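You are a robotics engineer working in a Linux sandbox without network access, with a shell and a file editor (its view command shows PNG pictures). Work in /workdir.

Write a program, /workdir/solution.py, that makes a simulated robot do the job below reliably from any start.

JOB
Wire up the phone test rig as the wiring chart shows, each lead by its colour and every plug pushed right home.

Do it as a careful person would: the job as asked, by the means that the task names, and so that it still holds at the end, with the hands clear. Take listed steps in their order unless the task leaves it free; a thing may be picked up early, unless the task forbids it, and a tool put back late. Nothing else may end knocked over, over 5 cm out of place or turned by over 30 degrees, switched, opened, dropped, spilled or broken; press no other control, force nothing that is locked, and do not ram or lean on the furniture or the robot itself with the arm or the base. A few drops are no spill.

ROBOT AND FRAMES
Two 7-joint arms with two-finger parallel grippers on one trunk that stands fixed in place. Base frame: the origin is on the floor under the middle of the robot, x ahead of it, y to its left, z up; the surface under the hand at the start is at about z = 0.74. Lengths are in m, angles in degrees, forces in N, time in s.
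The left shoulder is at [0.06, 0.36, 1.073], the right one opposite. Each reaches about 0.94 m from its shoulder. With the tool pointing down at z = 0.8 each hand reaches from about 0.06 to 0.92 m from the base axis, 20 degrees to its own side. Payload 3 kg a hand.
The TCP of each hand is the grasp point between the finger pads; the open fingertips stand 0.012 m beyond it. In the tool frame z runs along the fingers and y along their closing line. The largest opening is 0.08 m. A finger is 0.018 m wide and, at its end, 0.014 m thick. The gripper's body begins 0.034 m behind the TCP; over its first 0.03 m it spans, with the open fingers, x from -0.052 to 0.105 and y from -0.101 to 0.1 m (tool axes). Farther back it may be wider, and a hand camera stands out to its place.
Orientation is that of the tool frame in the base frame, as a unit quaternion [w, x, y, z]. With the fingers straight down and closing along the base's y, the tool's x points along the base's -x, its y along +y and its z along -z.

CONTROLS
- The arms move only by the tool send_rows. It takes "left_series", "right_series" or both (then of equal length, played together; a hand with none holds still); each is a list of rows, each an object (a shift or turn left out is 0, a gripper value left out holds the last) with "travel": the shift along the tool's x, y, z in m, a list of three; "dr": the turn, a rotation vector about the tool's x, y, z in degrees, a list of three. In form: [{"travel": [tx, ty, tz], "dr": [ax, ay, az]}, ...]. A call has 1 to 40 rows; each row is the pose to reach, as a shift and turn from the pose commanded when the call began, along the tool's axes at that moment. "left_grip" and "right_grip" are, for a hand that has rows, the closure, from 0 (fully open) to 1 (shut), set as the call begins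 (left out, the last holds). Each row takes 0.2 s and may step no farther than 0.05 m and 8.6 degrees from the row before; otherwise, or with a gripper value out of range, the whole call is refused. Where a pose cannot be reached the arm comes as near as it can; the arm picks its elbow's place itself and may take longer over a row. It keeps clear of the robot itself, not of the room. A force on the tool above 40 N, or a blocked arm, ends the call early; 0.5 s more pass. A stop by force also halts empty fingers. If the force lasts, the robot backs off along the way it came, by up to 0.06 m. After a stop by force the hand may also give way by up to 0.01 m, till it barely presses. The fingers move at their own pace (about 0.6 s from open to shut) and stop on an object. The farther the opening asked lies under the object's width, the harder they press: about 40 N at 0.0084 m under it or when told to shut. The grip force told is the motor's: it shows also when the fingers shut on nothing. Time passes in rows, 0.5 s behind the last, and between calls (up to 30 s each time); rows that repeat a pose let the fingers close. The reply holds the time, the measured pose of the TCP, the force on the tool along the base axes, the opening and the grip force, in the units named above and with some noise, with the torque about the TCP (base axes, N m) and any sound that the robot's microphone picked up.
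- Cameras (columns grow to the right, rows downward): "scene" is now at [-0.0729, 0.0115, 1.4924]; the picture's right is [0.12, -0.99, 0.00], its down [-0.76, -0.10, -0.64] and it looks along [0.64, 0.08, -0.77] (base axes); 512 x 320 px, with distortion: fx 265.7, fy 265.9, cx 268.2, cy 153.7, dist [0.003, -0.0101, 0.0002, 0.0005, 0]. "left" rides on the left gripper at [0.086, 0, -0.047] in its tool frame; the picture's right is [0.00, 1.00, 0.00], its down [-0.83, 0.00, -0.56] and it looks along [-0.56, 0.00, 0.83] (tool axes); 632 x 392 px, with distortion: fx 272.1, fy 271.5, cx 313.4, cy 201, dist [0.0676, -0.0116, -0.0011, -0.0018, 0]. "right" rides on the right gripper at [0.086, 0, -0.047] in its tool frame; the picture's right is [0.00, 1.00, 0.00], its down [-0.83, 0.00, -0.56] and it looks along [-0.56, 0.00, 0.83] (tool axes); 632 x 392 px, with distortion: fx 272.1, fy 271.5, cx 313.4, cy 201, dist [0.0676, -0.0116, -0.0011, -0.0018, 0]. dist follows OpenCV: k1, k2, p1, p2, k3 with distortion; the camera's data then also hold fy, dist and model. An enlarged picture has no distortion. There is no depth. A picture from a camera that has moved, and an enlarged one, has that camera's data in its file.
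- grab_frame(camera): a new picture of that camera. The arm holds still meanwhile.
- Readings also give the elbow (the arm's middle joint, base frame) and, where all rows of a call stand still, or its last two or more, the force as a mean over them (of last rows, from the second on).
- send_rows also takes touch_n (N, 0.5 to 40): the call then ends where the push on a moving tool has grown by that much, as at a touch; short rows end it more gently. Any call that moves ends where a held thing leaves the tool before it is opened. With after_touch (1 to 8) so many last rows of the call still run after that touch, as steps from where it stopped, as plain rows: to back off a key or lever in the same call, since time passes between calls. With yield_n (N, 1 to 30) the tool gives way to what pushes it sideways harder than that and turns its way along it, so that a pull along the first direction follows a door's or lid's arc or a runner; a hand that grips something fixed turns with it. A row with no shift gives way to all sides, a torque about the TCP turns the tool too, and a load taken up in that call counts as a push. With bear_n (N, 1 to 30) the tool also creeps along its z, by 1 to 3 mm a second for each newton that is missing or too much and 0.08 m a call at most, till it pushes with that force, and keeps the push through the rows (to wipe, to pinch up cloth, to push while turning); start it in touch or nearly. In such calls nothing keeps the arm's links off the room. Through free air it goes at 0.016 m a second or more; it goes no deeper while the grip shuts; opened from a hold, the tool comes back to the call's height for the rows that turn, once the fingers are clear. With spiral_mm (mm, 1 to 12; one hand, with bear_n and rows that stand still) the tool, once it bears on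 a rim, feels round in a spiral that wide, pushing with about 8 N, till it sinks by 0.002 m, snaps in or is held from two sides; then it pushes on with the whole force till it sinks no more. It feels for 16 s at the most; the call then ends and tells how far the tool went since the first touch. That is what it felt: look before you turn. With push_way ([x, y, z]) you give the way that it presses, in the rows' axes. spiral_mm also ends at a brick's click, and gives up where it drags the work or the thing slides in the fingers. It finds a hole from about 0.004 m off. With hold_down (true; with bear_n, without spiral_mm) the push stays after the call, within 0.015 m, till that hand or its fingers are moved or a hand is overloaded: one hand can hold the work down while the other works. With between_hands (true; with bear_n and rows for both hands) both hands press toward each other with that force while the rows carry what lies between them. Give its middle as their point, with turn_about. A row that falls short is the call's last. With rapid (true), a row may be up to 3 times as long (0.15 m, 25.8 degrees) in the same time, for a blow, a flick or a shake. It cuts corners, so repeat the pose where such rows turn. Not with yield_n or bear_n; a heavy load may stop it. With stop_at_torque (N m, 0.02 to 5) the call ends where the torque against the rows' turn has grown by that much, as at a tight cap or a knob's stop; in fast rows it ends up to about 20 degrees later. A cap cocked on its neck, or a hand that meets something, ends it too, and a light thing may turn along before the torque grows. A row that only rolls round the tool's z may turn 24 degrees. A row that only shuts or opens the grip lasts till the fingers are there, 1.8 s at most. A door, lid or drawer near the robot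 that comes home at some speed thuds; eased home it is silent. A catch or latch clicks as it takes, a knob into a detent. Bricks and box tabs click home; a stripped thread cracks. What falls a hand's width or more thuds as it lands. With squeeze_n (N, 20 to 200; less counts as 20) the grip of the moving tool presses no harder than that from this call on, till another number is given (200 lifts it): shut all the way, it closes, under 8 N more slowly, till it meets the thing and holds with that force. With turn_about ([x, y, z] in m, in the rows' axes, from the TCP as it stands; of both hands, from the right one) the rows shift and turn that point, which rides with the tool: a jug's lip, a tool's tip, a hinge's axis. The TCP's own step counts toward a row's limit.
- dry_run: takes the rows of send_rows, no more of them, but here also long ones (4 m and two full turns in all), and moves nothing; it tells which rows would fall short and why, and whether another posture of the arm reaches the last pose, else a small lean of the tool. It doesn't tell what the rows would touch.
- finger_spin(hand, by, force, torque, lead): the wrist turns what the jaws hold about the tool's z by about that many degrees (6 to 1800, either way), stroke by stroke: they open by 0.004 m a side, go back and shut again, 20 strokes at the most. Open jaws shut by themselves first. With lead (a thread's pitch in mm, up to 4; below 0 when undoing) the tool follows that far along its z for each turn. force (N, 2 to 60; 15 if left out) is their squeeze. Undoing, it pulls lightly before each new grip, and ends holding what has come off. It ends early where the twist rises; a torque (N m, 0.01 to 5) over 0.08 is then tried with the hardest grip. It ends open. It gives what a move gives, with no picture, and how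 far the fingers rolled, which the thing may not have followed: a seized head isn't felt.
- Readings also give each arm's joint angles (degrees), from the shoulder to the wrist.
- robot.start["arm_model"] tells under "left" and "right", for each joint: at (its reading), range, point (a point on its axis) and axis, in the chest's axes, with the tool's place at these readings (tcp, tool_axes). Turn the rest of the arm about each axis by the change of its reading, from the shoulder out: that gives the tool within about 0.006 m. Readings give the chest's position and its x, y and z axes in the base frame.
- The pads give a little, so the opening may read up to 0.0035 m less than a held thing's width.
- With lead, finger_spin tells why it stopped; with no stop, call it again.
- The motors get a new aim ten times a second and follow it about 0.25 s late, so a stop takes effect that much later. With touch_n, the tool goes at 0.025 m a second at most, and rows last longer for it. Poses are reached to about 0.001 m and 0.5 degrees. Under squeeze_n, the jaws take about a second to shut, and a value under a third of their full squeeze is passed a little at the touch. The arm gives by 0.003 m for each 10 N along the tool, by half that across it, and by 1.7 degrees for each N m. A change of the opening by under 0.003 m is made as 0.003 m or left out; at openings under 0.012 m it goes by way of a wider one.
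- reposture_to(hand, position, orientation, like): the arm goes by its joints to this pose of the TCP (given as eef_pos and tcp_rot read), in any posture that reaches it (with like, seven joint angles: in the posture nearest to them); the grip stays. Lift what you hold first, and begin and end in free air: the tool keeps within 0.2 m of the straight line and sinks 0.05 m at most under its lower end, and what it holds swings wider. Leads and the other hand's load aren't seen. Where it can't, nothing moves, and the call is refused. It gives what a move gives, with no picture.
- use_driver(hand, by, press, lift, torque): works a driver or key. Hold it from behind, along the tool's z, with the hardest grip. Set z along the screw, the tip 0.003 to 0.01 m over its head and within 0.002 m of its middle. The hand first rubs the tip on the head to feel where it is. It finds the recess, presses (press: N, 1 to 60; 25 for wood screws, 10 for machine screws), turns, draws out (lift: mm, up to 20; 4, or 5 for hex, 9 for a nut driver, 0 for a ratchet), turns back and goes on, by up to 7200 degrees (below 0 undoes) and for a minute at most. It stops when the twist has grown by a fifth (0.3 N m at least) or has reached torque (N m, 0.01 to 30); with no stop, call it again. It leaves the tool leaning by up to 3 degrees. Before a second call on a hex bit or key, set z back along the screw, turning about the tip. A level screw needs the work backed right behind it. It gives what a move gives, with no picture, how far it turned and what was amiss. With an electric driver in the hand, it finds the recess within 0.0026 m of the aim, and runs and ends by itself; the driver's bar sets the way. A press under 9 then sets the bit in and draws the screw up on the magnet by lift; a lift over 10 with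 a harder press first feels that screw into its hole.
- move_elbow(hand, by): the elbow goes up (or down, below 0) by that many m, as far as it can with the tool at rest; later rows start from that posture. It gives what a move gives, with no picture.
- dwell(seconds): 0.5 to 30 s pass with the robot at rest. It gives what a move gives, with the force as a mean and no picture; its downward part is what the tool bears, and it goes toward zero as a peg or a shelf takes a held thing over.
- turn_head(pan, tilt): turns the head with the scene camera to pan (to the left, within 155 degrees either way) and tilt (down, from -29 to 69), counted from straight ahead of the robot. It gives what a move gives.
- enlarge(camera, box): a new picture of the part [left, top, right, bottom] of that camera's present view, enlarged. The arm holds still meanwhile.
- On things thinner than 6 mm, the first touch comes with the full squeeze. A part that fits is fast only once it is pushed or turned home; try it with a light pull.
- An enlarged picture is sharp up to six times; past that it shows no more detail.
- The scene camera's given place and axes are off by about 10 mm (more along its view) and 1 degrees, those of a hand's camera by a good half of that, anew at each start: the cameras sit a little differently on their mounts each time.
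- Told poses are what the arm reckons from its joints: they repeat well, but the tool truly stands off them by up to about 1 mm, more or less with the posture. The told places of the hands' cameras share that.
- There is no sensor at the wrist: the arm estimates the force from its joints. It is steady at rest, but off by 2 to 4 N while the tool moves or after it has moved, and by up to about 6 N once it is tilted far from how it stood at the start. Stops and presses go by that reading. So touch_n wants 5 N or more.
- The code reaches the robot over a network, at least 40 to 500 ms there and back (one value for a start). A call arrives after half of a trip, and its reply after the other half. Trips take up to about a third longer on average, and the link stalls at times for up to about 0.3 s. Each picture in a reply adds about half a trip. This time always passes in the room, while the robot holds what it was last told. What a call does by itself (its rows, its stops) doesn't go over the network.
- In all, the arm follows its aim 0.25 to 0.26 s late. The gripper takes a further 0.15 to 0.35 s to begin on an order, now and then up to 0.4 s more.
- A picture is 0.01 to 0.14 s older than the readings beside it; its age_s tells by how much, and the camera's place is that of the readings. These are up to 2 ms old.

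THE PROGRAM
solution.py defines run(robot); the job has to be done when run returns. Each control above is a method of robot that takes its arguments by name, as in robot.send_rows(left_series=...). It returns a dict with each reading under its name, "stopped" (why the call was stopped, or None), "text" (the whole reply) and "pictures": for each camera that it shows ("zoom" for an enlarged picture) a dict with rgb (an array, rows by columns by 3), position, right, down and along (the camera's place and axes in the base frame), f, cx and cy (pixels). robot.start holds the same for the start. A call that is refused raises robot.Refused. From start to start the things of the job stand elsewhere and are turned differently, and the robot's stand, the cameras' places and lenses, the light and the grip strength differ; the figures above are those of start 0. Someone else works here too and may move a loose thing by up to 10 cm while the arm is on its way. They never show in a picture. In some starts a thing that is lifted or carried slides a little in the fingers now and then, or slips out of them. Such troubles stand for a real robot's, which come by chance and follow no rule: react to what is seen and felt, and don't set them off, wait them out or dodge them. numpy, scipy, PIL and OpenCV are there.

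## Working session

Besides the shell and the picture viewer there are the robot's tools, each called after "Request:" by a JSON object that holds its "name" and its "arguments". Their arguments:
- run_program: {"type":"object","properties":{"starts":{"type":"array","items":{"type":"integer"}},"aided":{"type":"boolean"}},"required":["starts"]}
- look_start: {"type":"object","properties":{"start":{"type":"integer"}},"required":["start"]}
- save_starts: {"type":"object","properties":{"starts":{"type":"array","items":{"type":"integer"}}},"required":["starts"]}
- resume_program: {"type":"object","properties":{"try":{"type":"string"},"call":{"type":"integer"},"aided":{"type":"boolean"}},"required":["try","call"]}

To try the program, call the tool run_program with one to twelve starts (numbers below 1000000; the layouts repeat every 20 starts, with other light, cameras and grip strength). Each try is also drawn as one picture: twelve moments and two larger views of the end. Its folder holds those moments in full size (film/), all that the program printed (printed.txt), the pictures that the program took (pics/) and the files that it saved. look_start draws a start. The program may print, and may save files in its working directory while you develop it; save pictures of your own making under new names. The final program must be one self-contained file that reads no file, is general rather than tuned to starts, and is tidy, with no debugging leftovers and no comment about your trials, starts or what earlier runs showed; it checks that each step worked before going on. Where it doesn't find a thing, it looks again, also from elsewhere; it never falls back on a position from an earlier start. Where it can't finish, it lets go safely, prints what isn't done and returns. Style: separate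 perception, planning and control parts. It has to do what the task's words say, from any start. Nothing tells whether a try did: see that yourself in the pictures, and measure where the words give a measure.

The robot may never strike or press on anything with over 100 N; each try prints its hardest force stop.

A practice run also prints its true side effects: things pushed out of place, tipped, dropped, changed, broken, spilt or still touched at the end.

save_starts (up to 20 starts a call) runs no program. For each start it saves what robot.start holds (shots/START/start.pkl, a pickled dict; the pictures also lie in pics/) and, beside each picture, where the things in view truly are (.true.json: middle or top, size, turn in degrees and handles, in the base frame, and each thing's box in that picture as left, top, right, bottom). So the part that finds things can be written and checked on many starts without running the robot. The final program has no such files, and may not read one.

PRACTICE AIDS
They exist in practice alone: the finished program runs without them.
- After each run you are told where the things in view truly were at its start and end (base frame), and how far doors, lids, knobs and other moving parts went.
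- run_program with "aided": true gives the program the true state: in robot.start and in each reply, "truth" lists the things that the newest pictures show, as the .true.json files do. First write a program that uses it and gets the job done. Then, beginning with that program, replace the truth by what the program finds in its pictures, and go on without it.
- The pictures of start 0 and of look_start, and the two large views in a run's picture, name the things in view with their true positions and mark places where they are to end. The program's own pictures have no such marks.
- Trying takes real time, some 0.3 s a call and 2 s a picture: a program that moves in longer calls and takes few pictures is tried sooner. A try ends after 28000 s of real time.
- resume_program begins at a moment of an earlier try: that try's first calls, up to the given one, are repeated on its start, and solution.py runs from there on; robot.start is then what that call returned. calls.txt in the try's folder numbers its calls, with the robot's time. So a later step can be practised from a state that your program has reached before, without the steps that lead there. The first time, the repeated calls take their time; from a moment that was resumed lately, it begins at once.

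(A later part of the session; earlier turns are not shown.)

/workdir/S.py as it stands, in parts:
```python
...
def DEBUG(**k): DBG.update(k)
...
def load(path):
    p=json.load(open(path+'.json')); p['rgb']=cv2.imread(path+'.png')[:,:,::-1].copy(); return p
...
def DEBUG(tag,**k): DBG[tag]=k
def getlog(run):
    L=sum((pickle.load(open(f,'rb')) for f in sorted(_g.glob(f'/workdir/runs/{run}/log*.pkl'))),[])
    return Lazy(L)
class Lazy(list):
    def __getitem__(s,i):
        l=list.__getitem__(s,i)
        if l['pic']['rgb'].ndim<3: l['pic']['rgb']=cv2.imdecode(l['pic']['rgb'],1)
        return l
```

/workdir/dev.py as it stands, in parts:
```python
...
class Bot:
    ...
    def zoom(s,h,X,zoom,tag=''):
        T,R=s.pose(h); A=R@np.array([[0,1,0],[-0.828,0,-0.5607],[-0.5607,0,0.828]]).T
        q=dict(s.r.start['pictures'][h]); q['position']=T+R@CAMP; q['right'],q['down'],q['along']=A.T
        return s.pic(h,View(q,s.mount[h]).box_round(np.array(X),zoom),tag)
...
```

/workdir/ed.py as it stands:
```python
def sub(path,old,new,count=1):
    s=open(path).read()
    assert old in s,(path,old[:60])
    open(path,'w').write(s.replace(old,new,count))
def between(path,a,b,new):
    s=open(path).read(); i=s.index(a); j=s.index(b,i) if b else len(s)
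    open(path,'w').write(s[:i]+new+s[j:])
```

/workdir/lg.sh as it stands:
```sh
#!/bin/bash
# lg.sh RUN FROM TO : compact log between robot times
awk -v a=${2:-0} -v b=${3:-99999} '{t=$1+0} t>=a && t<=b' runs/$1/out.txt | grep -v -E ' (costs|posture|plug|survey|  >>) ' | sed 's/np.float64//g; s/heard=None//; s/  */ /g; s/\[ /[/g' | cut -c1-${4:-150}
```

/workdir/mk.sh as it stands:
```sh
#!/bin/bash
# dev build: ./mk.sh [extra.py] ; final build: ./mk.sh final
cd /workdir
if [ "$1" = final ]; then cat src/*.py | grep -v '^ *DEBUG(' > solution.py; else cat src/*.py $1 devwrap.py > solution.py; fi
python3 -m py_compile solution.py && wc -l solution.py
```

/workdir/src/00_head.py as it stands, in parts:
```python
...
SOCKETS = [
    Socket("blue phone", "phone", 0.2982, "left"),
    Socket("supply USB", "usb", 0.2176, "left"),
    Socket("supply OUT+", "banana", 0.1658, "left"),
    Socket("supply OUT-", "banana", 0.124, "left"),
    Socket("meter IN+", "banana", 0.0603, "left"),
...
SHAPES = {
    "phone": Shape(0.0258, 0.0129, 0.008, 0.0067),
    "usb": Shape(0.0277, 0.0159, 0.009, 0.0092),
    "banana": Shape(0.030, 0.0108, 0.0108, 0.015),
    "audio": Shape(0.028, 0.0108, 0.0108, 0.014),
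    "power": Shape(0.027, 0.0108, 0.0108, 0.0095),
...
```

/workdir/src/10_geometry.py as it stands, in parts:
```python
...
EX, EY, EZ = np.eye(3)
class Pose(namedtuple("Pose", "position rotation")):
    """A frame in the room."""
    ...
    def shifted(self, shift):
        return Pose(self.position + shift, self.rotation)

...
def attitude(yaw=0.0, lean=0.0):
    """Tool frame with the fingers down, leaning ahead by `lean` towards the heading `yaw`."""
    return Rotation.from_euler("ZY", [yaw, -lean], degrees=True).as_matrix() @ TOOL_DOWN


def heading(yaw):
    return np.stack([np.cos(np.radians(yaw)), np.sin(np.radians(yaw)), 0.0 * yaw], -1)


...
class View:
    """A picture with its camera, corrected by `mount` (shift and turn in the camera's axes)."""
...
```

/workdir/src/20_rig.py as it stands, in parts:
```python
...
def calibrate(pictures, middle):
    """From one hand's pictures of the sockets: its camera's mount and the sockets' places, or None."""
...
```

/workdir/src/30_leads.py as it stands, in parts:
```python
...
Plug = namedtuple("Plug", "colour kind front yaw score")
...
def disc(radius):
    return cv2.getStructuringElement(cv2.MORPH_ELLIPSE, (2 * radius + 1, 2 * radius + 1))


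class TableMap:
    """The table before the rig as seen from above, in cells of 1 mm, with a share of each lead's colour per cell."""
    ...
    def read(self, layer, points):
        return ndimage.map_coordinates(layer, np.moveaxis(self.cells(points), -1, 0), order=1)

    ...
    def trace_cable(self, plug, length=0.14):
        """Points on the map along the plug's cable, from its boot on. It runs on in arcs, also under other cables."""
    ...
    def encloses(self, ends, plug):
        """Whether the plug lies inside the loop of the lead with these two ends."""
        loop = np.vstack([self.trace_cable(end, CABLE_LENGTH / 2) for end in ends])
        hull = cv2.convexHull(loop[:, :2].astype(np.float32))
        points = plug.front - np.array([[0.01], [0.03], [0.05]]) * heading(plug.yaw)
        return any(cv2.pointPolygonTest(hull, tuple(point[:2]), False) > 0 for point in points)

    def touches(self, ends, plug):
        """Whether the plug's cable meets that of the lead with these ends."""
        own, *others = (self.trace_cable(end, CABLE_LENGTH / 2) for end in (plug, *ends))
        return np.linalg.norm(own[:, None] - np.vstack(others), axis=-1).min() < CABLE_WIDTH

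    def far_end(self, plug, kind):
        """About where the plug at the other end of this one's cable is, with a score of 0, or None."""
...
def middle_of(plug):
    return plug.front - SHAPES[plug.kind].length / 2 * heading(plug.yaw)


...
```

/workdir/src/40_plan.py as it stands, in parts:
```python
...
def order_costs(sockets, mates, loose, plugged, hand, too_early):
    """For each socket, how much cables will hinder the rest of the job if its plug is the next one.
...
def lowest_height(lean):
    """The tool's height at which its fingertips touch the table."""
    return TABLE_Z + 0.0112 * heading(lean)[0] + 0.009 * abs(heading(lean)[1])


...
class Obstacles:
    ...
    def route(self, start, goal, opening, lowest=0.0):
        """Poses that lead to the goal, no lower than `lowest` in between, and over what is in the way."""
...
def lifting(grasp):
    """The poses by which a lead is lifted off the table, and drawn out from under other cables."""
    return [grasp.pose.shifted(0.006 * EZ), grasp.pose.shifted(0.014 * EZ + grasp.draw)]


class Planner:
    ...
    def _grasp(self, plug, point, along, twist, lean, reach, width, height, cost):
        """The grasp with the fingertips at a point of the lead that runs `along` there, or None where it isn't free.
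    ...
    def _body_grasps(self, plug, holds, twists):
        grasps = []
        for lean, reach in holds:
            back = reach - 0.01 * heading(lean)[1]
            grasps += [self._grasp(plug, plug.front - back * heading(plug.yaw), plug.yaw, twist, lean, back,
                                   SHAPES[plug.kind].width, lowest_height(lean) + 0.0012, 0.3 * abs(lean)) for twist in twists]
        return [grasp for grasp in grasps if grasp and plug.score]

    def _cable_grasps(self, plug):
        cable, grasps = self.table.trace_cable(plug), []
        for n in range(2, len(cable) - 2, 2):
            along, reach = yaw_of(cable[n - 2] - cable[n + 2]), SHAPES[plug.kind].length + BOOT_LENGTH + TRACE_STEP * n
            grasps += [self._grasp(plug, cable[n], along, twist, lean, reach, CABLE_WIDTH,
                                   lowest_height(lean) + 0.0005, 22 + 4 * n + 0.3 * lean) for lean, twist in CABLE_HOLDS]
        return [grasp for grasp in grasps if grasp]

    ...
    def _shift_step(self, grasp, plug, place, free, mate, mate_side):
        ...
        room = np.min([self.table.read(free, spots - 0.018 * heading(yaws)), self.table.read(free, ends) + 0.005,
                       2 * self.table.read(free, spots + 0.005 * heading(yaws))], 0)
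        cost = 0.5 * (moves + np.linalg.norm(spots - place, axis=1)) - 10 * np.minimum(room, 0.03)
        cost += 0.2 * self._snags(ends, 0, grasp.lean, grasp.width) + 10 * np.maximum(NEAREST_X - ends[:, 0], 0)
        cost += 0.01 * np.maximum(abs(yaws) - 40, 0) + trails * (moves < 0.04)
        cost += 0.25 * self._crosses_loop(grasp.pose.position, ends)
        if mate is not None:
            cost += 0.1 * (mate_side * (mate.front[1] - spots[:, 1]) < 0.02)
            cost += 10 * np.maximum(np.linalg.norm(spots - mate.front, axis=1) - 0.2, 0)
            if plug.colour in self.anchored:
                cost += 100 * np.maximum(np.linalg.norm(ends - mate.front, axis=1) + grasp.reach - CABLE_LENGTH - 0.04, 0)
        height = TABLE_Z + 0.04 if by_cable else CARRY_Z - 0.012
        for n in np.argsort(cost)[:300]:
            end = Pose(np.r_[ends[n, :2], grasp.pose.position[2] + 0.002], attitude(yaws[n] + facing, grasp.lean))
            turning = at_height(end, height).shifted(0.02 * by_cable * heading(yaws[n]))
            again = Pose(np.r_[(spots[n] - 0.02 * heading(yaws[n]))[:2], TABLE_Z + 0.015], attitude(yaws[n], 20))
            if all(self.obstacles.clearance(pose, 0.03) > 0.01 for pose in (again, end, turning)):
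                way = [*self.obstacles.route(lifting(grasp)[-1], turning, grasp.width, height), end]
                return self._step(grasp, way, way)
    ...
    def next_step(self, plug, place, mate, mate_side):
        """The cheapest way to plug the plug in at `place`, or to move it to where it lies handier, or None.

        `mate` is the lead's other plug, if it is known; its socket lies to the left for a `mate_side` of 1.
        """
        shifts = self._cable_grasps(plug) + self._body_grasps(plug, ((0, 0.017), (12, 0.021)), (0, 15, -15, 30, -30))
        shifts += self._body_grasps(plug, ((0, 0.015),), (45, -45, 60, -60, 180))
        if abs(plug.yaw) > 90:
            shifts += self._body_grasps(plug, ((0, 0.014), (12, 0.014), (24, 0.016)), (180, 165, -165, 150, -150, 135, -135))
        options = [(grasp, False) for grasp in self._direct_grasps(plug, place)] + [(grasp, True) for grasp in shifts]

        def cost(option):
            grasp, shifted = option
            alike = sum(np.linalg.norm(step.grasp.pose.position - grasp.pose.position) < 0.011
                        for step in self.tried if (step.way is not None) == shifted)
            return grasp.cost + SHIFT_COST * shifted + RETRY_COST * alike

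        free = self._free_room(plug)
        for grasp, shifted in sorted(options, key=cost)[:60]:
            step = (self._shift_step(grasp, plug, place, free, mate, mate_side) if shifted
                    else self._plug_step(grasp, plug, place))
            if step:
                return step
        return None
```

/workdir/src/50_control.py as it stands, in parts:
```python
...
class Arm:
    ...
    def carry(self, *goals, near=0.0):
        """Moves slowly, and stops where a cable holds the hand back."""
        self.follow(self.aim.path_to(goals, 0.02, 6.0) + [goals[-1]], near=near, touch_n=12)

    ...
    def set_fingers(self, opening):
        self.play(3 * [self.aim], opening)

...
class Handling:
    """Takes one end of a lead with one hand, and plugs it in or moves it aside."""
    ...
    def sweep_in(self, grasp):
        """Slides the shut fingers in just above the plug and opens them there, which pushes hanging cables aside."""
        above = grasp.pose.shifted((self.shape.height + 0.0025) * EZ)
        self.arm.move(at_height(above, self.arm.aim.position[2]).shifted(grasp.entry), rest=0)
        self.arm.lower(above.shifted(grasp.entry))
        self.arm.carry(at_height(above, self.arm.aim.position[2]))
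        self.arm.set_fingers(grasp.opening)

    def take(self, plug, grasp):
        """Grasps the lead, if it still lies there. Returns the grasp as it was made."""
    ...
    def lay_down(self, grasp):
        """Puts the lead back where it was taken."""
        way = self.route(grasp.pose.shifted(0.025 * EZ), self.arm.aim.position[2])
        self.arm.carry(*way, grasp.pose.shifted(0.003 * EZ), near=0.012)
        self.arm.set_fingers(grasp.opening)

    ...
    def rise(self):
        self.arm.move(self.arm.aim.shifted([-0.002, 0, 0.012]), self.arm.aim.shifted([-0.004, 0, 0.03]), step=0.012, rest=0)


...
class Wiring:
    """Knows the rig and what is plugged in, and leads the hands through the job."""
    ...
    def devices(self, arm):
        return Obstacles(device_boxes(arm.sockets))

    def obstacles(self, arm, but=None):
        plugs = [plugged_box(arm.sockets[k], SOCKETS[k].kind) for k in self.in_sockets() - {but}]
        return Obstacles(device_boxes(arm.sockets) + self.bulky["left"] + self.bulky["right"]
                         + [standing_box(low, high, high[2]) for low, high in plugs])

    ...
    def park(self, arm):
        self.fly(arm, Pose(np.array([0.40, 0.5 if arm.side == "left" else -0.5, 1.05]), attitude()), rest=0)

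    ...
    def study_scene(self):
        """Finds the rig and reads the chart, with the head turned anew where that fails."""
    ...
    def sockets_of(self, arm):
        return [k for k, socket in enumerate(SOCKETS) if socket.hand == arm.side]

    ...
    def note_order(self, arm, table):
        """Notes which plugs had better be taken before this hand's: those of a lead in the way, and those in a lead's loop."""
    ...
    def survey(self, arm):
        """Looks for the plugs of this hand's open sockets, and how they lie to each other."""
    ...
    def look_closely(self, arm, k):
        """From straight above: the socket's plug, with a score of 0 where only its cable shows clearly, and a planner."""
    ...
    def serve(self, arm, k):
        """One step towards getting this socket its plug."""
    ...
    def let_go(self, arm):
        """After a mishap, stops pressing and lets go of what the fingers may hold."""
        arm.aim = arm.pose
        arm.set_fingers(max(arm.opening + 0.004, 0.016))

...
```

```bash
cd /workdir && python3 t25.py 028_start130:77,11:92,11:176,11:191,11:196,11:201,11; ./lg.sh 028_start130 358 490 170; grep -E 'gripped|close ' runs/028_start130/out.txt | sed -n '/p176/,/p201/p' | cut -c1-130; python3 -c "
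import cv2
im=cv2.imread('tmp/a.png'); cv2.imwrite('tmp/a.png',cv2.resize(im,None,fx=.8,fy=.8,interpolation=cv2.INTER_AREA))"
```

```text
77 11 q0.82 (array([-20.785,  12.   ,   0.11 ,   0.004,   0.013, 107.4  ]), array([0.   , 0.012, 0.   ]), set(), array([ 0.4339, -0.3558,  0.7553])) 0.6
92 11 q0.88 (array([ -9.758,  12.   ,   0.118,   0.004,   0.019, 131.4  ]), array([-0.0085, -0.0085,  0.    ]), set(), array([ 0.4348, -0.391 ,  0.7553])) 0.5
176 11 q0.89 (array([-28.195,  12.   ,   0.126,   0.004,   0.013, 123.4  ]), array([-0.006 , -0.0104,  0.    ]), set(), array([ 0.4164, -0.1773,  0.7553])) 0.7
191 11 q0.90 (array([-25.236,  12.   ,   0.134,   0.004,   0.013, 134.6  ]), array([-0.01  , -0.0173,  0.    ]), set(), array([ 0.4107, -0.3324,  0.7553])) 0.7
196 11 q0.89 None 0.1
201 11 q0.89 None 0.1
364s c191 p77 close d=[-0.7762 -0.1311 0. ] yaw=3.84 q=0.8236 was=0.7452
364s c191 p77 STEP k=11 shift=[0.4269 -0.3518 0.7553] grasp=((-21.254), (12.0), (0.118), (0.004), (0.013), (113.8)) entry=[0.004 0.0069 0. ] draw=0.026 bl=set() at=[0.599
379s c198 p77 gripped gap=0 force=[-0.3 0.4 2.7] err=[-0.148 0.3603 0.3735]
381s c199 p77 MISHAP what=the fingers didn't close on the yellow lead alone
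400s c209 p83 close d=[-1.3 -3.9 0. ] yaw=0.9323 q=0.8624 was=0.5997
400s c209 p83 STEP k=11 shift=None grasp=((102.028), (28.0), (0.024), (0.011), (0.02), (16.954)) entry=None draw=0.008 bl=set() at=[0.6029 -0.4564 0.7454]
408s c212 p84 hover d=[-0.2277 0.7323 0. ] yaw=2.492 q=0.5996
414s c214 p84 gripped gap=0.0096 force=[-0.6 -0.2 1.9] err=[0.1768 0.3185 -0.2143]
427s c217 p85 hold shift=[-0.04 0.3083 -0.4667] q=0.5924 up=-0.4683 pitch=5.75 edge=0.8001
450s c223 p86 seat colour=yellow kind=power shift=[-9.7 1.9] q=0.1636
457s c230 p92 close d=[-1.2 -0.5 0. ] yaw=-0.5538 q=0.8757 was=0.9083
457s c230 p92 STEP k=11 shift=[0.4215 -0.3977 0.7553] grasp=((-9.758), (12.0), (0.118), (0.004), (0.019), (131.4)) entry=[-0.0085 -0.0085 0. ] draw=0.026 bl=set() at=[0.5
475s c239 p92 gripped gap=0 force=[0.3 -0.7 0.9] err=[0. 0.6 3.7]
477s c240 p92 MISHAP what=the fingers didn't close on the yellow lead alone
489s c244 p93 seat colour=yellow kind=power shift=[-4.6 -3.2] q=0.1985
999s c516 p176 close d=[-1.1752 -0.3383  0.    ] yaw=0.1754 q=0.8921 was=0.9098
1018s c525 p176 gripped gap=0 force=[-0.7  0.5  1.8] err=[0.2 0.6 3.3]
1020s c526 p176 MISHAP what=the fingers didn't close on the yellow lead alone
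1037s c535 p181 close d=[-1.0505 -0.2982  0.    ] yaw=0.1292 q=0.8973 was=0.9058
1054s c543 p181 gripped gap=0 force=[1.4 1.8 3.9] err=[0.4 0.8 3.3]
1056s c544 p181 MISHAP what=the fingers didn't close on the yellow lead alone
1072s c553 p186 close d=[-1.3 -0.4  0. ] yaw=-0.2862 q=0.8948 was=0.9046
1089s c561 p186 gripped gap=0 force=[1.6 0.1 3.2] err=[0.5 0.9 4.1]
1091s c562 p186 MISHAP what=the fingers didn't close on the yellow lead alone
1107s c571 p191 close d=[-0.9105  0.0736  0.    ] yaw=1.486 q=0.897 was=0.9075
1128s c580 p191 gripped gap=0 force=[-0.3 -0.3  3. ] err=[ 1.5 -1.2  3.5]
1130s c581 p191 MISHAP what=the fingers didn't close on the yellow lead alone
1148s c590 p196 close d=[-1.2  0.1  0. ] yaw=1.486 q=0.8912 was=0.9052
1157s c598 p201 close d=[-1.0113  0.2856  0.    ] yaw=1.652 q=0.8903 was=0.9146
```

View /workdir/tmp/a.png

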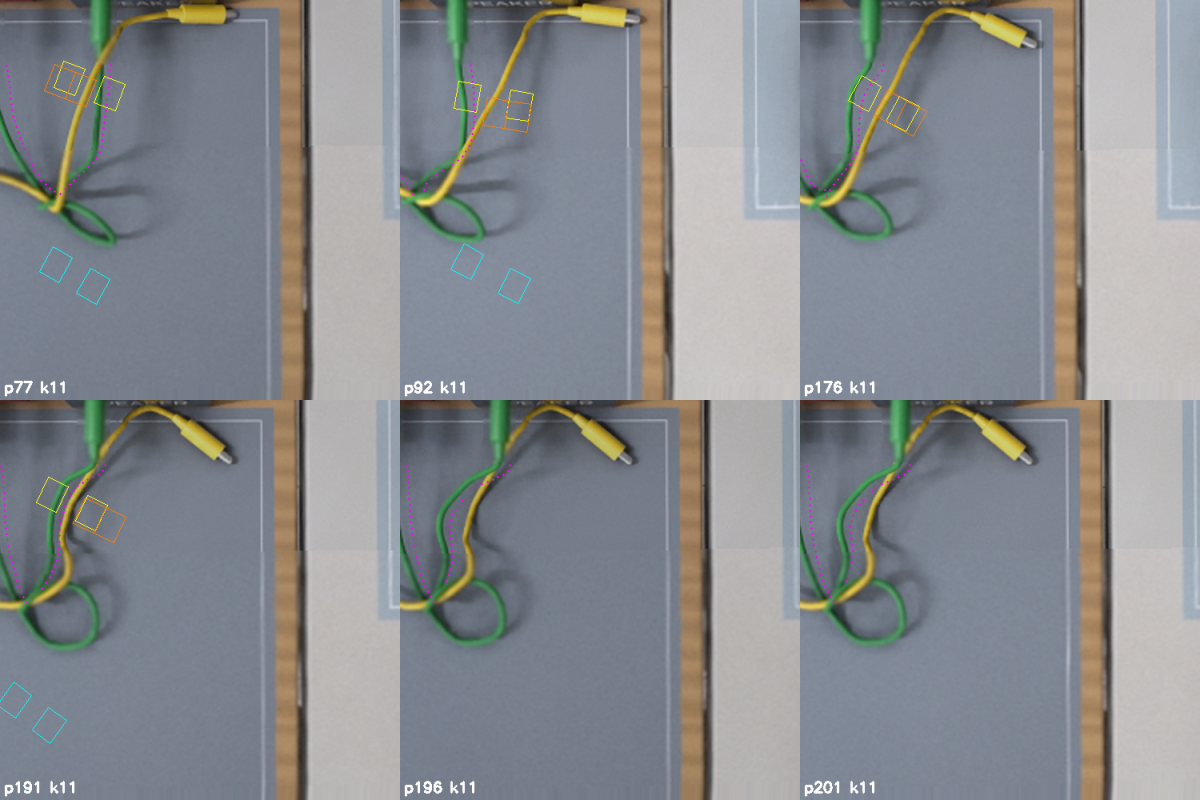

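```bash
cd /workdir && python3 - <<'E'
from ed import *
between('src/30_leads.py','    def touches(self, ends, plug):','    def far_end(self','''    def runs_under(self, plug, colour):
        """Whether the plug's cable passes under the lead of this colour where the two first meet."""
        path, other = ndimage.zoom(self.trace_cable(plug), (4, 1), order=1), self.shares[colour]
        meetings, _ = ndimage.label(self.read(cv2.dilate(other, disc(4)), path) > 0.5)
        covered = self.read(other - self.shares[plug.colour], path) > 0.4
        return (covered & (meetings == 1)).sum() > 2

''')
between('src/50_control.py','    def note_order(self','    def survey(self','''    def note_order(self, arm, table):
        """Notes which plugs had better be taken before each of this hand's.

        These are the plugs in its lead's loop, those that its cable would sweep along, and those of a lead in the way.
        """
        planner = self.planner(arm, table)
        self.too_early[self.sockets_of(arm)] = 0
        for k in set(self.sockets_of(arm)) & set(self.loose):
            plug, mate, place = self.loose[k], self.loose.get(self.mates[k]), arm.sockets[k]
            blockers = planner.blockers(plug, place)
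            for n, other in self.loose.items():
                on_the_way = (other.front[1] - plug.front[1]) * (place[1] - other.front[1]) > 0
                if other.colour != plug.colour and mate and table.encloses([plug, mate], other):
                    self.too_early[k, n] = 1.0
                elif on_the_way and table.runs_under(plug, other.colour):
                    self.too_early[k, n] = 0.7
                elif n != k and other.colour in blockers:
                    self.too_early[k, n] = 0.25

''')
E
cat > t45.py <<'E'
# replay whole surveys + ranking from the logs: t45.py N RUN... (first N surveys), with and without the under-crossing rule
from S import *
import sys,types
COL='blue blue red black red black white yellow white green green yellow'.split()
st=pickle.load(open('shots/0/start.pkl','rb'))
class FakeArm(Arm):
    pose=property(lambda s:Pose(*s.l['pose']) if hasattr(s,'l') else None); opening=property(lambda s:s.l['gap']); joints=property(lambda s:s.l['joints'])
    def look(s,point=None,zoom=1):
        if point is None: return View(s.l['pic'],s.l['mount'])
        c=min(s.close,key=lambda c:np.linalg.norm(middle_of(Plug(*c['guess']))-point)); return View(c['pic'],c['mount'])
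def order(w,arm,early):
    plugged=set(w.plugged); side=arm.side; out=[]
    while len(plugged)<12:
        c=order_costs(arm.sockets,w.mates,w.loose,plugged,side,early); k=int(np.argmin(c)); out.append(k); plugged.add(k); side=SOCKETS[k].hand
    return [k for k in out if k in w.loose]
for run in sys.argv[2:]:
    L=getlog(run); w=Wiring(types.SimpleNamespace(start=st)); w.arms={s:FakeArm(w.robot,s) for s in w.arms}; w.colours=COL
    w.mates=[next(n for n,o in enumerate(COL) if o==c and n!=k) for k,c in enumerate(COL)]; w.look_down=lambda *a:None
    T=[list.__getitem__(L,i)['tag'] for i in range(len(L))]+['']
    for n in [i for i in range(len(L)) if T[i]=='table_view' and T[i+1]=='find_ends'][:int(sys.argv[1])]:
        l=L[n]; arm=w.arms[l['cam']]; arm.l=l; arm.sockets=l['sockets']; w.meter=arm.sockets.mean(0)-np.mean([s.offset for s in SOCKETS])*EY
        i=n+1; arm.close=[]
        while T[i]=='find_ends': arm.close.append(L[i]); i+=1
        w.plugged=set(l.get('ins') or []); w.loose={k:p for k,p in w.loose.items() if k not in w.plugged}; w.survey(arm)
        u=[(int(a),int(b)) for a,b in np.argwhere(w.too_early==0.7)]
        if u and n>8:
            a,b=order(w,arm,w.too_early*(w.too_early!=0.7)),order(w,arm,w.too_early)
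            print(run,f'p{n}',u,*a,'=>',*(b if a!=b else ['same']))
E
python3 t45.py 4 029_start130 029_start90; python3 t45.py 3 028_start130 028_start150 026_start70; python3 t45.py 2 020_start20 026_start61 020_start22 019_start23 019_start24 019_start25 019_start26 019_start27 020_start28 020_start29 019_start31 019_start32 026_start73 020_start34 020_start35 020_start36 019_start37 026_start78 020_start39
```

```text
029_start130 p18 [(7, 10)] 7 8 6 10 11 => 8 6 10 7 11
029_start90 p18 [(7, 10)] 7 8 6 10 11 => 8 6 10 7 11
028_start130 p19 [(7, 9), (7, 10)] 7 9 8 6 10 11 4 5 3 1 0 2 => 9 8 6 10 7 11 4 5 3 1 0 2
028_start130 p26 [(7, 9), (7, 10)] 7 9 8 6 10 11 4 5 3 1 0 2 => 9 8 10 7 6 11 4 5 3 1 0 2
028_start150 p19 [(7, 9), (7, 10)] 7 9 8 6 10 11 4 5 3 1 0 2 => 9 8 10 7 6 11 4 5 3 1 0 2
028_start150 p26 [(7, 9), (7, 10)] 7 9 8 6 10 11 4 5 3 1 0 2 => 9 8 6 10 7 11 4 5 3 1 0 2
026_start70 p19 [(7, 9), (7, 10)] 7 9 8 10 11 6 4 5 3 1 0 2 => 9 8 6 10 7 11 4 5 3 1 0 2
026_start70 p26 [(7, 9), (7, 10)] 9 8 6 11 7 10 4 5 3 1 0 2 => 9 8 6 10 11 7 4 5 3 1 0 2
020_start20 p19 [(7, 9)] 4 5 2 3 1 0 8 7 9 6 11 10 => same
019_start31 p19 [(5, 2), (5, 4)] 0 4 5 2 3 1 6 8 11 7 10 9 => 0 2 4 5 3 1 6 8 11 7 10 9
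026_start73 p19 [(5, 2), (5, 4)] 10 9 8 6 11 7 4 5 2 3 1 0 => 10 9 8 6 11 7 2 4 5 3 1 0
026_start78 p19 [(2, 5)] 0 4 5 2 3 1 10 8 9 6 11 7 => same
```

```bash
cd /workdir && python3 - <<'E'
from ed import *
between('src/50_control.py','''            for n, other in self.loose.items():
                on_the_way''','    def survey(self','''            for n, other in self.loose.items():
                enclosed = other.colour != plug.colour and mate is not None and table.encloses([plug, mate], other)
                on_the_way = (other.front[1] - plug.front[1]) * (place[1] - other.front[1]) > 0
                swept = abs(place[1] - other.front[1]) * (on_the_way and table.runs_under(plug, other.colour))
                self.too_early[k, n] = max(1.0 * enclosed, 4 * swept, 0.25 * (n != k and other.colour in blockers))

''')
between('t45.py','        u=[(int(a)','            print(run','''        new=w.too_early.copy(); ru=TableMap.runs_under; TableMap.runs_under=lambda *a:False; w.too_early=old; w.survey(arm); TableMap.runs_under=ru; w.too_early=new
        u=[(int(a),int(b),round(float(new[a,b]),2)) for a,b in np.argwhere(new!=old)]
        if u and n>8:
            a,b=order(w,arm,old),order(w,arm,new)
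''')
sub('t45.py','    T=[list','    old=np.zeros((12,12))\n    T=[list')
E
python3 t45.py 4 029_start130 029_start90; python3 t45.py 3 028_start130 026_start70; python3 t45.py 3 020_start20 019_start31 026_start73 026_start78
```

```text
029_start130 p18 [(7, 10, 0.63)] 7 8 6 10 11 => 8 6 10 7 11
029_start90 p18 [(7, 10, 0.62)] 7 8 6 10 11 => 8 6 10 7 11
028_start130 p19 [(7, 9, 0.4), (7, 10, 0.61)] 7 9 8 6 10 11 4 5 3 1 0 2 => 9 8 6 10 7 11 4 5 3 1 0 2
028_start130 p26 [(7, 9, 0.4), (7, 10, 0.61)] 7 9 8 6 10 11 4 5 3 1 0 2 => 9 8 10 7 6 11 4 5 3 1 0 2
026_start70 p19 [(7, 9, 0.4), (7, 10, 0.61)] 7 9 8 10 11 6 4 5 3 1 0 2 => 9 8 6 10 7 11 4 5 3 1 0 2
026_start70 p26 [(7, 9, 0.39), (7, 10, 0.61)] 9 8 6 11 7 10 4 5 3 1 0 2 => 9 8 6 10 11 7 4 5 3 1 0 2
020_start20 p19 [(7, 9, 0.36)] 4 5 2 3 1 0 8 7 9 6 11 10 => same
020_start20 p30 [(7, 9, 0.36)] 5 2 3 1 0 8 7 9 6 11 10 => same
019_start31 p19 [(5, 2, 0.24), (5, 4, 0.01)] 0 4 5 2 3 1 6 8 11 7 10 9 => 0 2 4 5 3 1 6 8 11 7 10 9
019_start31 p30 [(5, 2, 0.24), (5, 4, 0.01)] 4 5 2 3 1 6 8 11 7 10 9 => 2 4 5 3 1 6 8 11 7 10 9
026_start73 p19 [(5, 2, 0.29), (5, 4, 0.07)] 10 9 8 6 11 7 4 5 2 3 1 0 => same
026_start73 p26 [(5, 2, 0.29), (5, 4, 0.07)] 10 9 8 6 11 7 4 5 2 3 1 0 => same
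026_start78 p19 [(2, 5, 0.05)] 0 4 5 2 3 1 10 8 9 6 11 7 => same
026_start78 p30 [(2, 5, 0.05)] 4 5 2 3 1 10 8 9 6 11 7 => same
```

```bash
cd /workdir && python3 - <<'E'
from ed import *
between('src/50_control.py','''        """Puts the lead back where it was taken."""''','''        self.arm.set_fingers(grasp.opening)

    def shift''','''        """Puts the lead back where it was taken, but not close to the rig."""
        spot = grasp.pose.shifted(min(self.place[0] - 0.06 - grasp.pose.position[0], 0) * EX)
        way = self.route(spot.shifted(0.025 * EZ), self.arm.aim.position[2])
        self.arm.carry(*way, spot.shifted(0.003 * EZ), near=0.012)
''')
sub('src/40_plan.py','''        options = [(grasp, False)''','''        if middle_of(plug)[0] > place[0] - 0.04:
            twists = [way + twist for way in (0, 180) for twist in range(-60, 61, 15)]
            shifts += self._body_grasps(plug, ((28, 0.010), (28, 0.026)), twists)
        options = [(grasp, False)''')
E
python3 t25.py 028_start130:77,11:92,11:176,11:191,11:196,11 020_start44:151,3;  python3 -c "
import cv2
im=cv2.imread('tmp/a.png'); cv2.imwrite('tmp/a.png',cv2.resize(im,None,fx=.7,fy=.7,interpolation=cv2.INTER_AREA))"; cat mkres2.py; sed -n '578,592p' runs/028_start130/calls.txt
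```

```text
77 11 q0.82 (array([-20.785,  12.   ,   0.11 ,   0.004,   0.013, 107.4  ]), array([0.   , 0.012, 0.   ]), set(), array([ 0.4339, -0.3558,  0.7553])) 0.8
92 11 q0.88 (array([81.711, 28.   ,  0.001,  0.011,  0.02 , 17.907]), None, set(), array([ 0.4287, -0.2959,  0.7573])) 0.7
176 11 q0.89 (array([48.868, 28.   ,  0.001,  0.011,  0.024, 20.98 ]), None, set(), array([ 0.4287, -0.2866,  0.7573])) 1.0
191 11 q0.90 (array([21.452, 28.   ,  0.001,  0.011,  0.031, 48.4  ]), None, set(), array([ 0.4287, -0.291 ,  0.7573])) 1.3
196 11 q0.89 None 0.2
151 3 q0.90 (array([-10.772,  12.   ,   0.01 ,   0.011,   0.024,  15.6  ]), None, set(), array([0.5188, 0.1216, 0.756 ])) 0.3
# mkres2.py RUN BODYFILE : harness for the end state of a final-build run, recalibrated from its pictures
from S import *
import sys,base64,zlib,glob
run=sys.argv[1]
st=pickle.load(open(f'shots/{run.split("start")[1]}/start.pkl','rb'))
st['pictures']={k:{**v,'rgb':np.zeros(v['rgb'].shape,bool)} for k,v in st['pictures'].items()}; st.pop('truth',None)
fs=[f[:-5] for f in sorted(glob.glob(f'runs/{run}/pics/*.json'), key=lambda f:int(f.split('/')[-1].split('_')[0]))]
scene=[f for f in fs if 'scene' in f][-1]; meter=find_meter(View(load(scene))); i=fs.index(scene)+2
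j=[n for n,f in enumerate(fs) if n>i and 'left' in f.split('/')[-1]][0]
cal={'right':calibrate([load(f) for f in fs[i:i+5]],meter),'left':calibrate([load(f) for f in fs[j-5:j]],meter)}
open('res.py','w').write(f'''
import pickle,base64,zlib
def run(robot):
    st,cal=pickle.loads(zlib.decompress(base64.b64decode({base64.b64encode(zlib.compress(pickle.dumps((st,cal))))!r})))
    robot.start={{**st,**robot.start,'pictures':st['pictures']}}
    w=Wiring(robot); w.colours='blue blue red black red black white yellow white green green yellow'.split()
    w.mates=[next(n for n,o in enumerate(w.colours) if o==c and n!=k) for k,c in enumerate(w.colours)]
    for side,a in w.arms.items(): a.mount,a.sockets=cal[side]; a.kinematics=Kinematics(st,side)
    w.meter=a.sockets.mean(0)-np.mean([s.offset for s in SOCKETS])*EY; w.plugged=set(range(12))
    w.study_scene=lambda:None; w.calibrate=lambda a:None
'''+open(sys.argv[2]).read())
578 1125.5 s send_rows
579 1126.7 s send_rows
580 1128.5 s send_rows
581 1130.3 s send_rows
582 1132.5 s send_rows
583 1141.5 s send_rows
584 1143.4 s send_rows
585 1143.7 s enlarge
586 1144.2 s grab_frame
587 1144.8 s enlarge
588 1147.7 s send_rows
589 1148.0 s enlarge
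590 1148.5 s grab_frame
591 1150.8 s send_rows
592 1152.8 s send_rows
```

View /workdir/tmp/a.png

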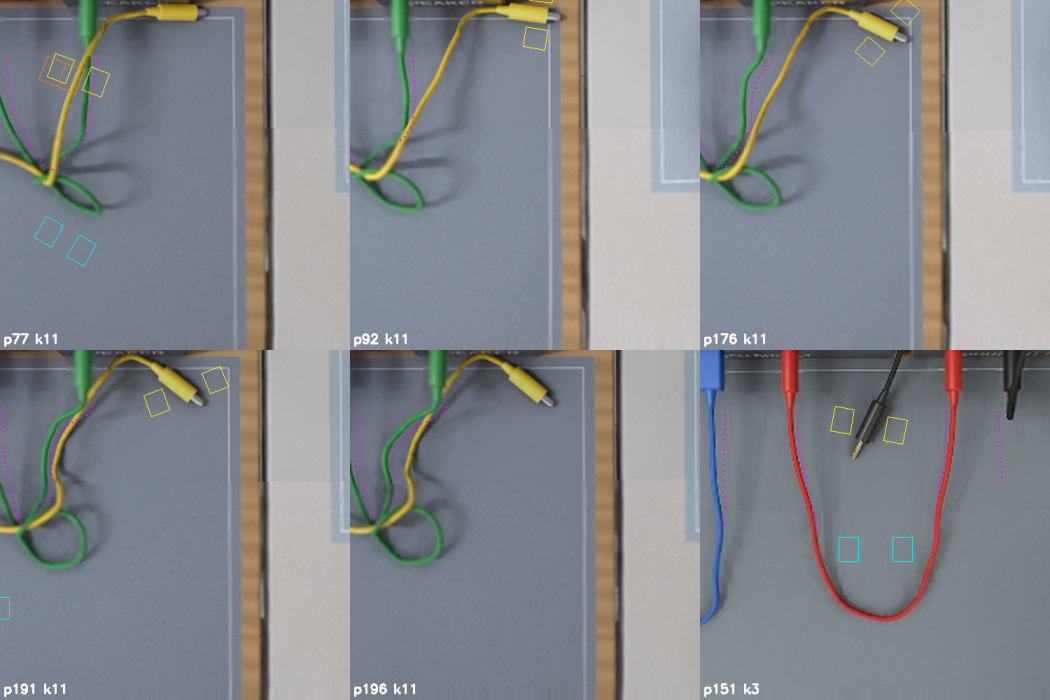

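```bash
cd /workdir && python3 - <<'E'
from ed import *
sub('src/40_plan.py','((28, 0.010), (28, 0.026)), twists)','((28, 0.026), (28, 0.012), (28, 0.004)), twists)')
sub('src/40_plan.py','''            grasps += [self._grasp(plug, plug.front - back * heading(plug.yaw), plug.yaw, twist, lean, back,
                                   SHAPES[plug.kind].width, lowest_height(lean) + 0.0012, 0.3 * abs(lean)) for twist in twists]''','''            cost = 0.3 * abs(lean) + 4000 * max(0.01 - back, 0)
            grasps += [self._grasp(plug, plug.front - back * heading(plug.yaw), plug.yaw, twist, lean, back,
                                   SHAPES[plug.kind].width, lowest_height(lean) + 0.0012, cost) for twist in twists]''')
sub('src/40_plan.py','''            cost += 10 * np.maximum(np.linalg.norm(spots - mate.front, axis=1) - 0.2, 0)
            if plug.colour in self.anchored:
''','''            anchored = plug.colour in self.anchored
            cost += 10 * np.maximum(np.linalg.norm(spots - mate.front, axis=1) - (0.25 if anchored else 0.2), 0)
            if anchored:
''')
E
python3 t25.py 028_start130:77,11:92,11:176,11:191,11:196,11 020_start44:151,3
cat > tmp/face.py <<'E'

# practice set-up: lay one plug along a device's face, then let the program get it plugged in
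def run(robot):
    w=Wiring(robot)
    for arm in w.arms.values(): w.park(arm)
    w.study_scene(); arm=w.arms['right']; w.calibrate(arm)
    def finish(ks,most):
        for count in range(most):
            try:
                w.survey(arm)
                todo=[k for k in ks if k not in w.plugged]
                if not todo: return count
                w.serve(arm,todo[0])
            except Mishap as m:
                DEBUG("MISHAP", what=str(m)); w.let_go(arm)
    for k,yaw,dy in ((11,-40,-0.015),(6,40,0.0)):
        try:
            w.survey(arm); plug,pl=w.look_closely(arm,k)
            g=min((g for g in pl._cable_grasps(plug) if 0.09<g.reach<0.105 and g.lean==12),key=lambda g:g.cost)
            h=Handling(arm,k,w.colours[k],w.devices(arm),w.obstacles(arm,k),[]); g=h.take(plug,g)
            P=arm.sockets[k]; z=g.pose.position[2]+0.002; s=np.sign(yaw)
            a=Pose(np.array([P[0]-0.125,P[1]+dy-0.06*s,z]),attitude(yaw,12)); b=Pose(np.array([P[0]-0.085,P[1]+dy-0.06*s,z]),attitude(yaw,12)); c=Pose(np.array([P[0]-0.053,P[1]+dy-0.05*s,z]),attitude(yaw/4,12))
            arm.carry(*lifting(g),a.shifted(0.03*EZ),a,b,c,near=0.02); arm.set_fingers(0.016); h.rise()
        except (Mishap,ValueError) as m:
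            print('setup',k,m); w.let_go(arm)
        print(k,finish([k],8))
    w.park(arm)
E
./mk.sh tmp/face.py
```

```text
77 11 q0.82 (array([-20.785,  12.   ,   0.11 ,   0.004,   0.013, 107.4  ]), array([0.   , 0.012, 0.   ]), set(), array([ 0.4526, -0.4137,  0.7553])) 0.6
92 11 q0.88 (array([81.711, 28.   ,  0.003,  0.011,  0.02 , 28.685]), None, set(), array([ 0.4267, -0.3759,  0.7573])) 0.8
176 11 q0.89 (array([33.868, 28.   ,  0.003,  0.011,  0.031, 45.179]), None, set(), array([ 0.4267, -0.3666,  0.7573])) 1.2
191 11 q0.90 (array([36.452, 28.   , -0.005,  0.011,  0.024, 69.179]), None, set(), array([ 0.4247, -0.361 ,  0.7573])) 1.1
196 11 q0.89 (array([35.142, 28.   , -0.005,  0.011,  0.024, 63.179]), None, set(), array([ 0.4247, -0.3579,  0.7573])) 1.3
151 3 q0.90 (array([-10.772,  12.   ,   0.01 ,   0.011,   0.024,  15.6  ]), None, set(), array([0.5188, 0.1216, 0.756 ])) 0.5
1933 solution.py
```

Request:
{"name": "run_program", "arguments": {"starts": [12,7,16,15], "aided": true}}

```text
start 12: the program ran to its end; ended at 346 s after 163 calls; force stops 0; side effects: none; picture: runs/030_start12/film.png
truly, at the start (base frame, m): blue lead middle [0.541, 0.23, 0.742]; blue phone plug middle [0.639, 0.282, 0.744], turned -77.0 degrees; blue usb plug middle [0.652, 0.228, 0.744], turned -77.0 degrees; red lead middle [0.547, 0.071, 0.742]; red banana plug middle [0.662, 0.05, 0.745], turned -119.0 degrees; red banana plug middle [0.635, 0.0, 0.745], turned -119.0 degrees; black lead middle [0.491, 0.155, 0.742]; black banana plug middle [0.606, 0.15, 0.745], turned -106.0 degrees; black banana plug middle [0.59, 0.097, 0.745], turned -106.0 degrees; white lead middle [0.517, -0.062, 0.742]; white usb plug middle [0.628, -0.055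, 0.744], turned -101.0 degrees; white phone plug middle [0.617, -0.11, 0.744], turned -101.0 degrees; yellow lead middle [0.513, -0.293, 0.742]; yellow usb plug middle [0.625, -0.305, 0.744], turned -110.0 degrees; yellow power plug middle [0.606, -0.358, 0.745], turned -110.0 degrees; green lead middle [0.523, -0.172, 0.742]
truly, at the end (base frame, m): blue lead middle [0.541, 0.23, 0.742]; blue phone plug middle [0.639, 0.282, 0.744], turned -77.0 degrees; blue usb plug middle [0.652, 0.228, 0.744], turned -77.0 degrees; red lead middle [0.547, 0.071, 0.742]; red banana plug middle [0.662, 0.05, 0.745], turned -119.0 degrees; red banana plug middle [0.635, 0.001, 0.745], turned -119.0 degrees; black lead middle [0.491, 0.155, 0.742]; black banana plug middle [0.606, 0.15, 0.745], turned -106.0 degrees; black banana plug middle [0.59, 0.097, 0.745], turned -106.0 degrees; white lead middle [0.581, -0.02, 0.753]; white usb plug middle [0.691, -0.058, 0.776], turned 90.0 degrees; white phone plug middle [0.648, -0.055, 0.744], turned 17.0 degrees; yellow lead middle [0.585, -0.289, 0.75]; yellow usb plug middle [0.682, -0.308, 0.744], turned -124.0 degrees; yellow power plug middle [0.692, -0.321, 0.776], turned -90.0 degrees; green lead middle [0.522, -0.173, 0.742]
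11 2
6 2

start 7: the program ran to its end; ended at 326 s after 162 calls; force stops 0; side effects: none; picture: runs/030_start7/film.png
truly, at the start (base frame, m): blue lead middle [0.569, 0.332, 0.742]; blue phone plug middle [0.68, 0.343, 0.744], turned -99.0 degrees; blue usb plug middle [0.672, 0.288, 0.744], turned -99.0 degrees; red lead middle [0.491, 0.092, 0.742]; red banana plug middle [0.597, 0.137, 0.745], turned -81.0 degrees; red banana plug middle [0.605, 0.082, 0.745], turned -81.0 degrees; black lead middle [0.553, 0.168, 0.742]; black banana plug middle [0.658, 0.207, 0.745], turned -79.0 degrees; black banana plug middle [0.668, 0.152, 0.745], turned -79.0 degrees; white lead middle [0.486, -0.082, 0.742]; white usb plug middle [0.567, -0.005, 0.744], turned -62.0 degrees; white phone plug middle [0.594, -0.055, 0.744], turned -62.0 degrees; yellow lead middle [0.511, -0.29, 0.742]; yellow usb plug middle [0.621, -0.27, 0.744], turned -94.0 degrees; yellow power plug middle [0.617, -0.326, 0.745], turned -94.0 degrees; green lead middle [0.522, -0.158, 0.742]
truly, at the end (base frame, m): blue lead middle [0.569, 0.332, 0.742]; blue phone plug middle [0.68, 0.343, 0.744], turned -99.0 degrees; blue usb plug middle [0.672, 0.288, 0.744], turned -99.0 degrees; red lead middle [0.491, 0.092, 0.742]; red banana plug middle [0.597, 0.137, 0.745], turned -81.0 degrees; red banana plug middle [0.605, 0.082, 0.745], turned -81.0 degrees; black lead middle [0.553, 0.168, 0.742]; black banana plug middle [0.658, 0.207, 0.745], turned -79.0 degrees; black banana plug middle [0.668, 0.152, 0.745], turned -79.0 degrees; white lead middle [0.583, -0.04, 0.749]; white usb plug middle [0.691, -0.008, 0.776], turned -90.0 degrees; white phone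 plug middle [0.684, -0.051, 0.744], turned -72.0 degrees; yellow lead middle [0.578, -0.266, 0.75]; yellow usb plug middle [0.673, -0.277, 0.744], turned -112.0 degrees; yellow power plug middle [0.692, -0.271, 0.776], turned -90.0 degrees; green lead middle [0.526, -0.158, 0.742]
11 2
6 2

start 16: the program ran to its end; ended at 327 s after 171 calls; force stops 1, the hardest at 40 N; side effects: none; picture: runs/030_start16/film.png
truly, at the start (base frame, m): blue lead middle [0.41, 0.297, 0.742]; blue phone plug middle [0.517, 0.33, 0.744], turned -87.0 degrees; blue usb plug middle [0.519, 0.274, 0.744], turned -87.0 degrees; red lead middle [0.387, 0.068, 0.742]; red banana plug middle [0.499, 0.09, 0.745], turned -94.0 degrees; red banana plug middle [0.496, 0.034, 0.745], turned -94.0 degrees; black lead middle [0.376, 0.143, 0.742]; black banana plug middle [0.483, 0.182, 0.745], turned -84.0 degrees; black banana plug middle [0.489, 0.127, 0.745], turned -84.0 degrees; white lead middle [0.339, -0.082, 0.742]; white usb plug middle [0.441, -0.037, 0.744], turned -81.0 degrees; white phone plug middle [0.449, -0.092, 0.744], turned -81.0 degrees; yellow lead middle [0.412, -0.368, 0.742]; yellow usb plug middle [0.508, -0.311, 0.744], turned -74.0 degrees; yellow power plug middle [0.524, -0.365, 0.745], turned -74.0 degrees; green lead middle [0.438, -0.253, 0.742]
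truly, at the end (base frame, m): blue lead middle [0.41, 0.297, 0.742]; blue phone plug middle [0.517, 0.33, 0.744], turned -87.0 degrees; blue usb plug middle [0.519, 0.274, 0.744], turned -87.0 degrees; red lead middle [0.386, 0.068, 0.742]; red banana plug middle [0.499, 0.09, 0.745], turned -94.0 degrees; red banana plug middle [0.495, 0.033, 0.746], turned -90.0 degrees; black lead middle [0.376, 0.143, 0.742]; black banana plug middle [0.483, 0.182, 0.745], turned -84.0 degrees; black banana plug middle [0.489, 0.127, 0.745], turned -84.0 degrees; white lead middle [0.477, -0.06, 0.751]; white usb plug middle [0.591, -0.058, 0.776], turned -90.0 degrees; white phone plug middle [0.562, -0.029, 0.744], turned -54.0 degrees; yellow lead middle [0.48, -0.359, 0.754]; yellow usb plug middle [0.575, -0.375, 0.744], turned 111.0 degrees; yellow power plug middle [0.592, -0.321, 0.776], turned 89.0 degrees; green lead middle [0.485, -0.28, 0.742]
11 2
6 2

start 15: the program ran to its end; ended at 318 s after 163 calls; force stops 0; side effects: none; picture: runs/030_start15/film.png
truly, at the start (base frame, m): blue lead middle [0.575, 0.212, 0.743]; blue phone plug middle [0.656, 0.289, 0.744], turned -60.0 degrees; blue usb plug middle [0.682, 0.24, 0.744], turned -64.0 degrees; red lead middle [0.541, 0.071, 0.742]; red banana plug middle [0.656, 0.066, 0.745], turned -107.0 degrees; red banana plug middle [0.639, 0.012, 0.745], turned -107.0 degrees; black lead middle [0.536, 0.156, 0.743]; black banana plug middle [0.648, 0.164, 0.746], turned -98.0 degrees; black banana plug middle [0.643, 0.111, 0.745], turned -100.0 degrees; white lead middle [0.494, -0.087, 0.742]; white usb plug middle [0.605, -0.084, 0.744], turned -103.0 degrees; white phone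 plug middle [0.592, -0.139, 0.744], turned -103.0 degrees; yellow lead middle [0.452, -0.304, 0.742]; yellow usb plug middle [0.553, -0.256, 0.744], turned -79.0 degrees; yellow power plug middle [0.564, -0.311, 0.745], turned -79.0 degrees; green lead middle [0.572, -0.184, 0.742]
truly, at the end (base frame, m): blue lead middle [0.575, 0.212, 0.743]; blue phone plug middle [0.656, 0.289, 0.744], turned -60.0 degrees; blue usb plug middle [0.682, 0.24, 0.744], turned -64.0 degrees; red lead middle [0.541, 0.071, 0.742]; red banana plug middle [0.656, 0.066, 0.745], turned -107.0 degrees; red banana plug middle [0.639, 0.012, 0.745], turned -107.0 degrees; black lead middle [0.536, 0.156, 0.743]; black banana plug middle [0.648, 0.164, 0.746], turned -98.0 degrees; black banana plug middle [0.643, 0.111, 0.745], turned -100.0 degrees; white lead middle [0.583, -0.037, 0.753]; white usb plug middle [0.691, -0.058, 0.776], turned 90.0 degrees; white phone plug middle [0.63, -0.103, 0.75], turned 49.0 degrees; yellow lead middle [0.557, -0.31, 0.751]; yellow usb plug middle [0.619, -0.245, 0.744], turned -92.0 degrees; yellow power plug middle [0.692, -0.321, 0.776], turned -90.0 degrees; green lead middle [0.573, -0.183, 0.742]
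11 2
6 2
```

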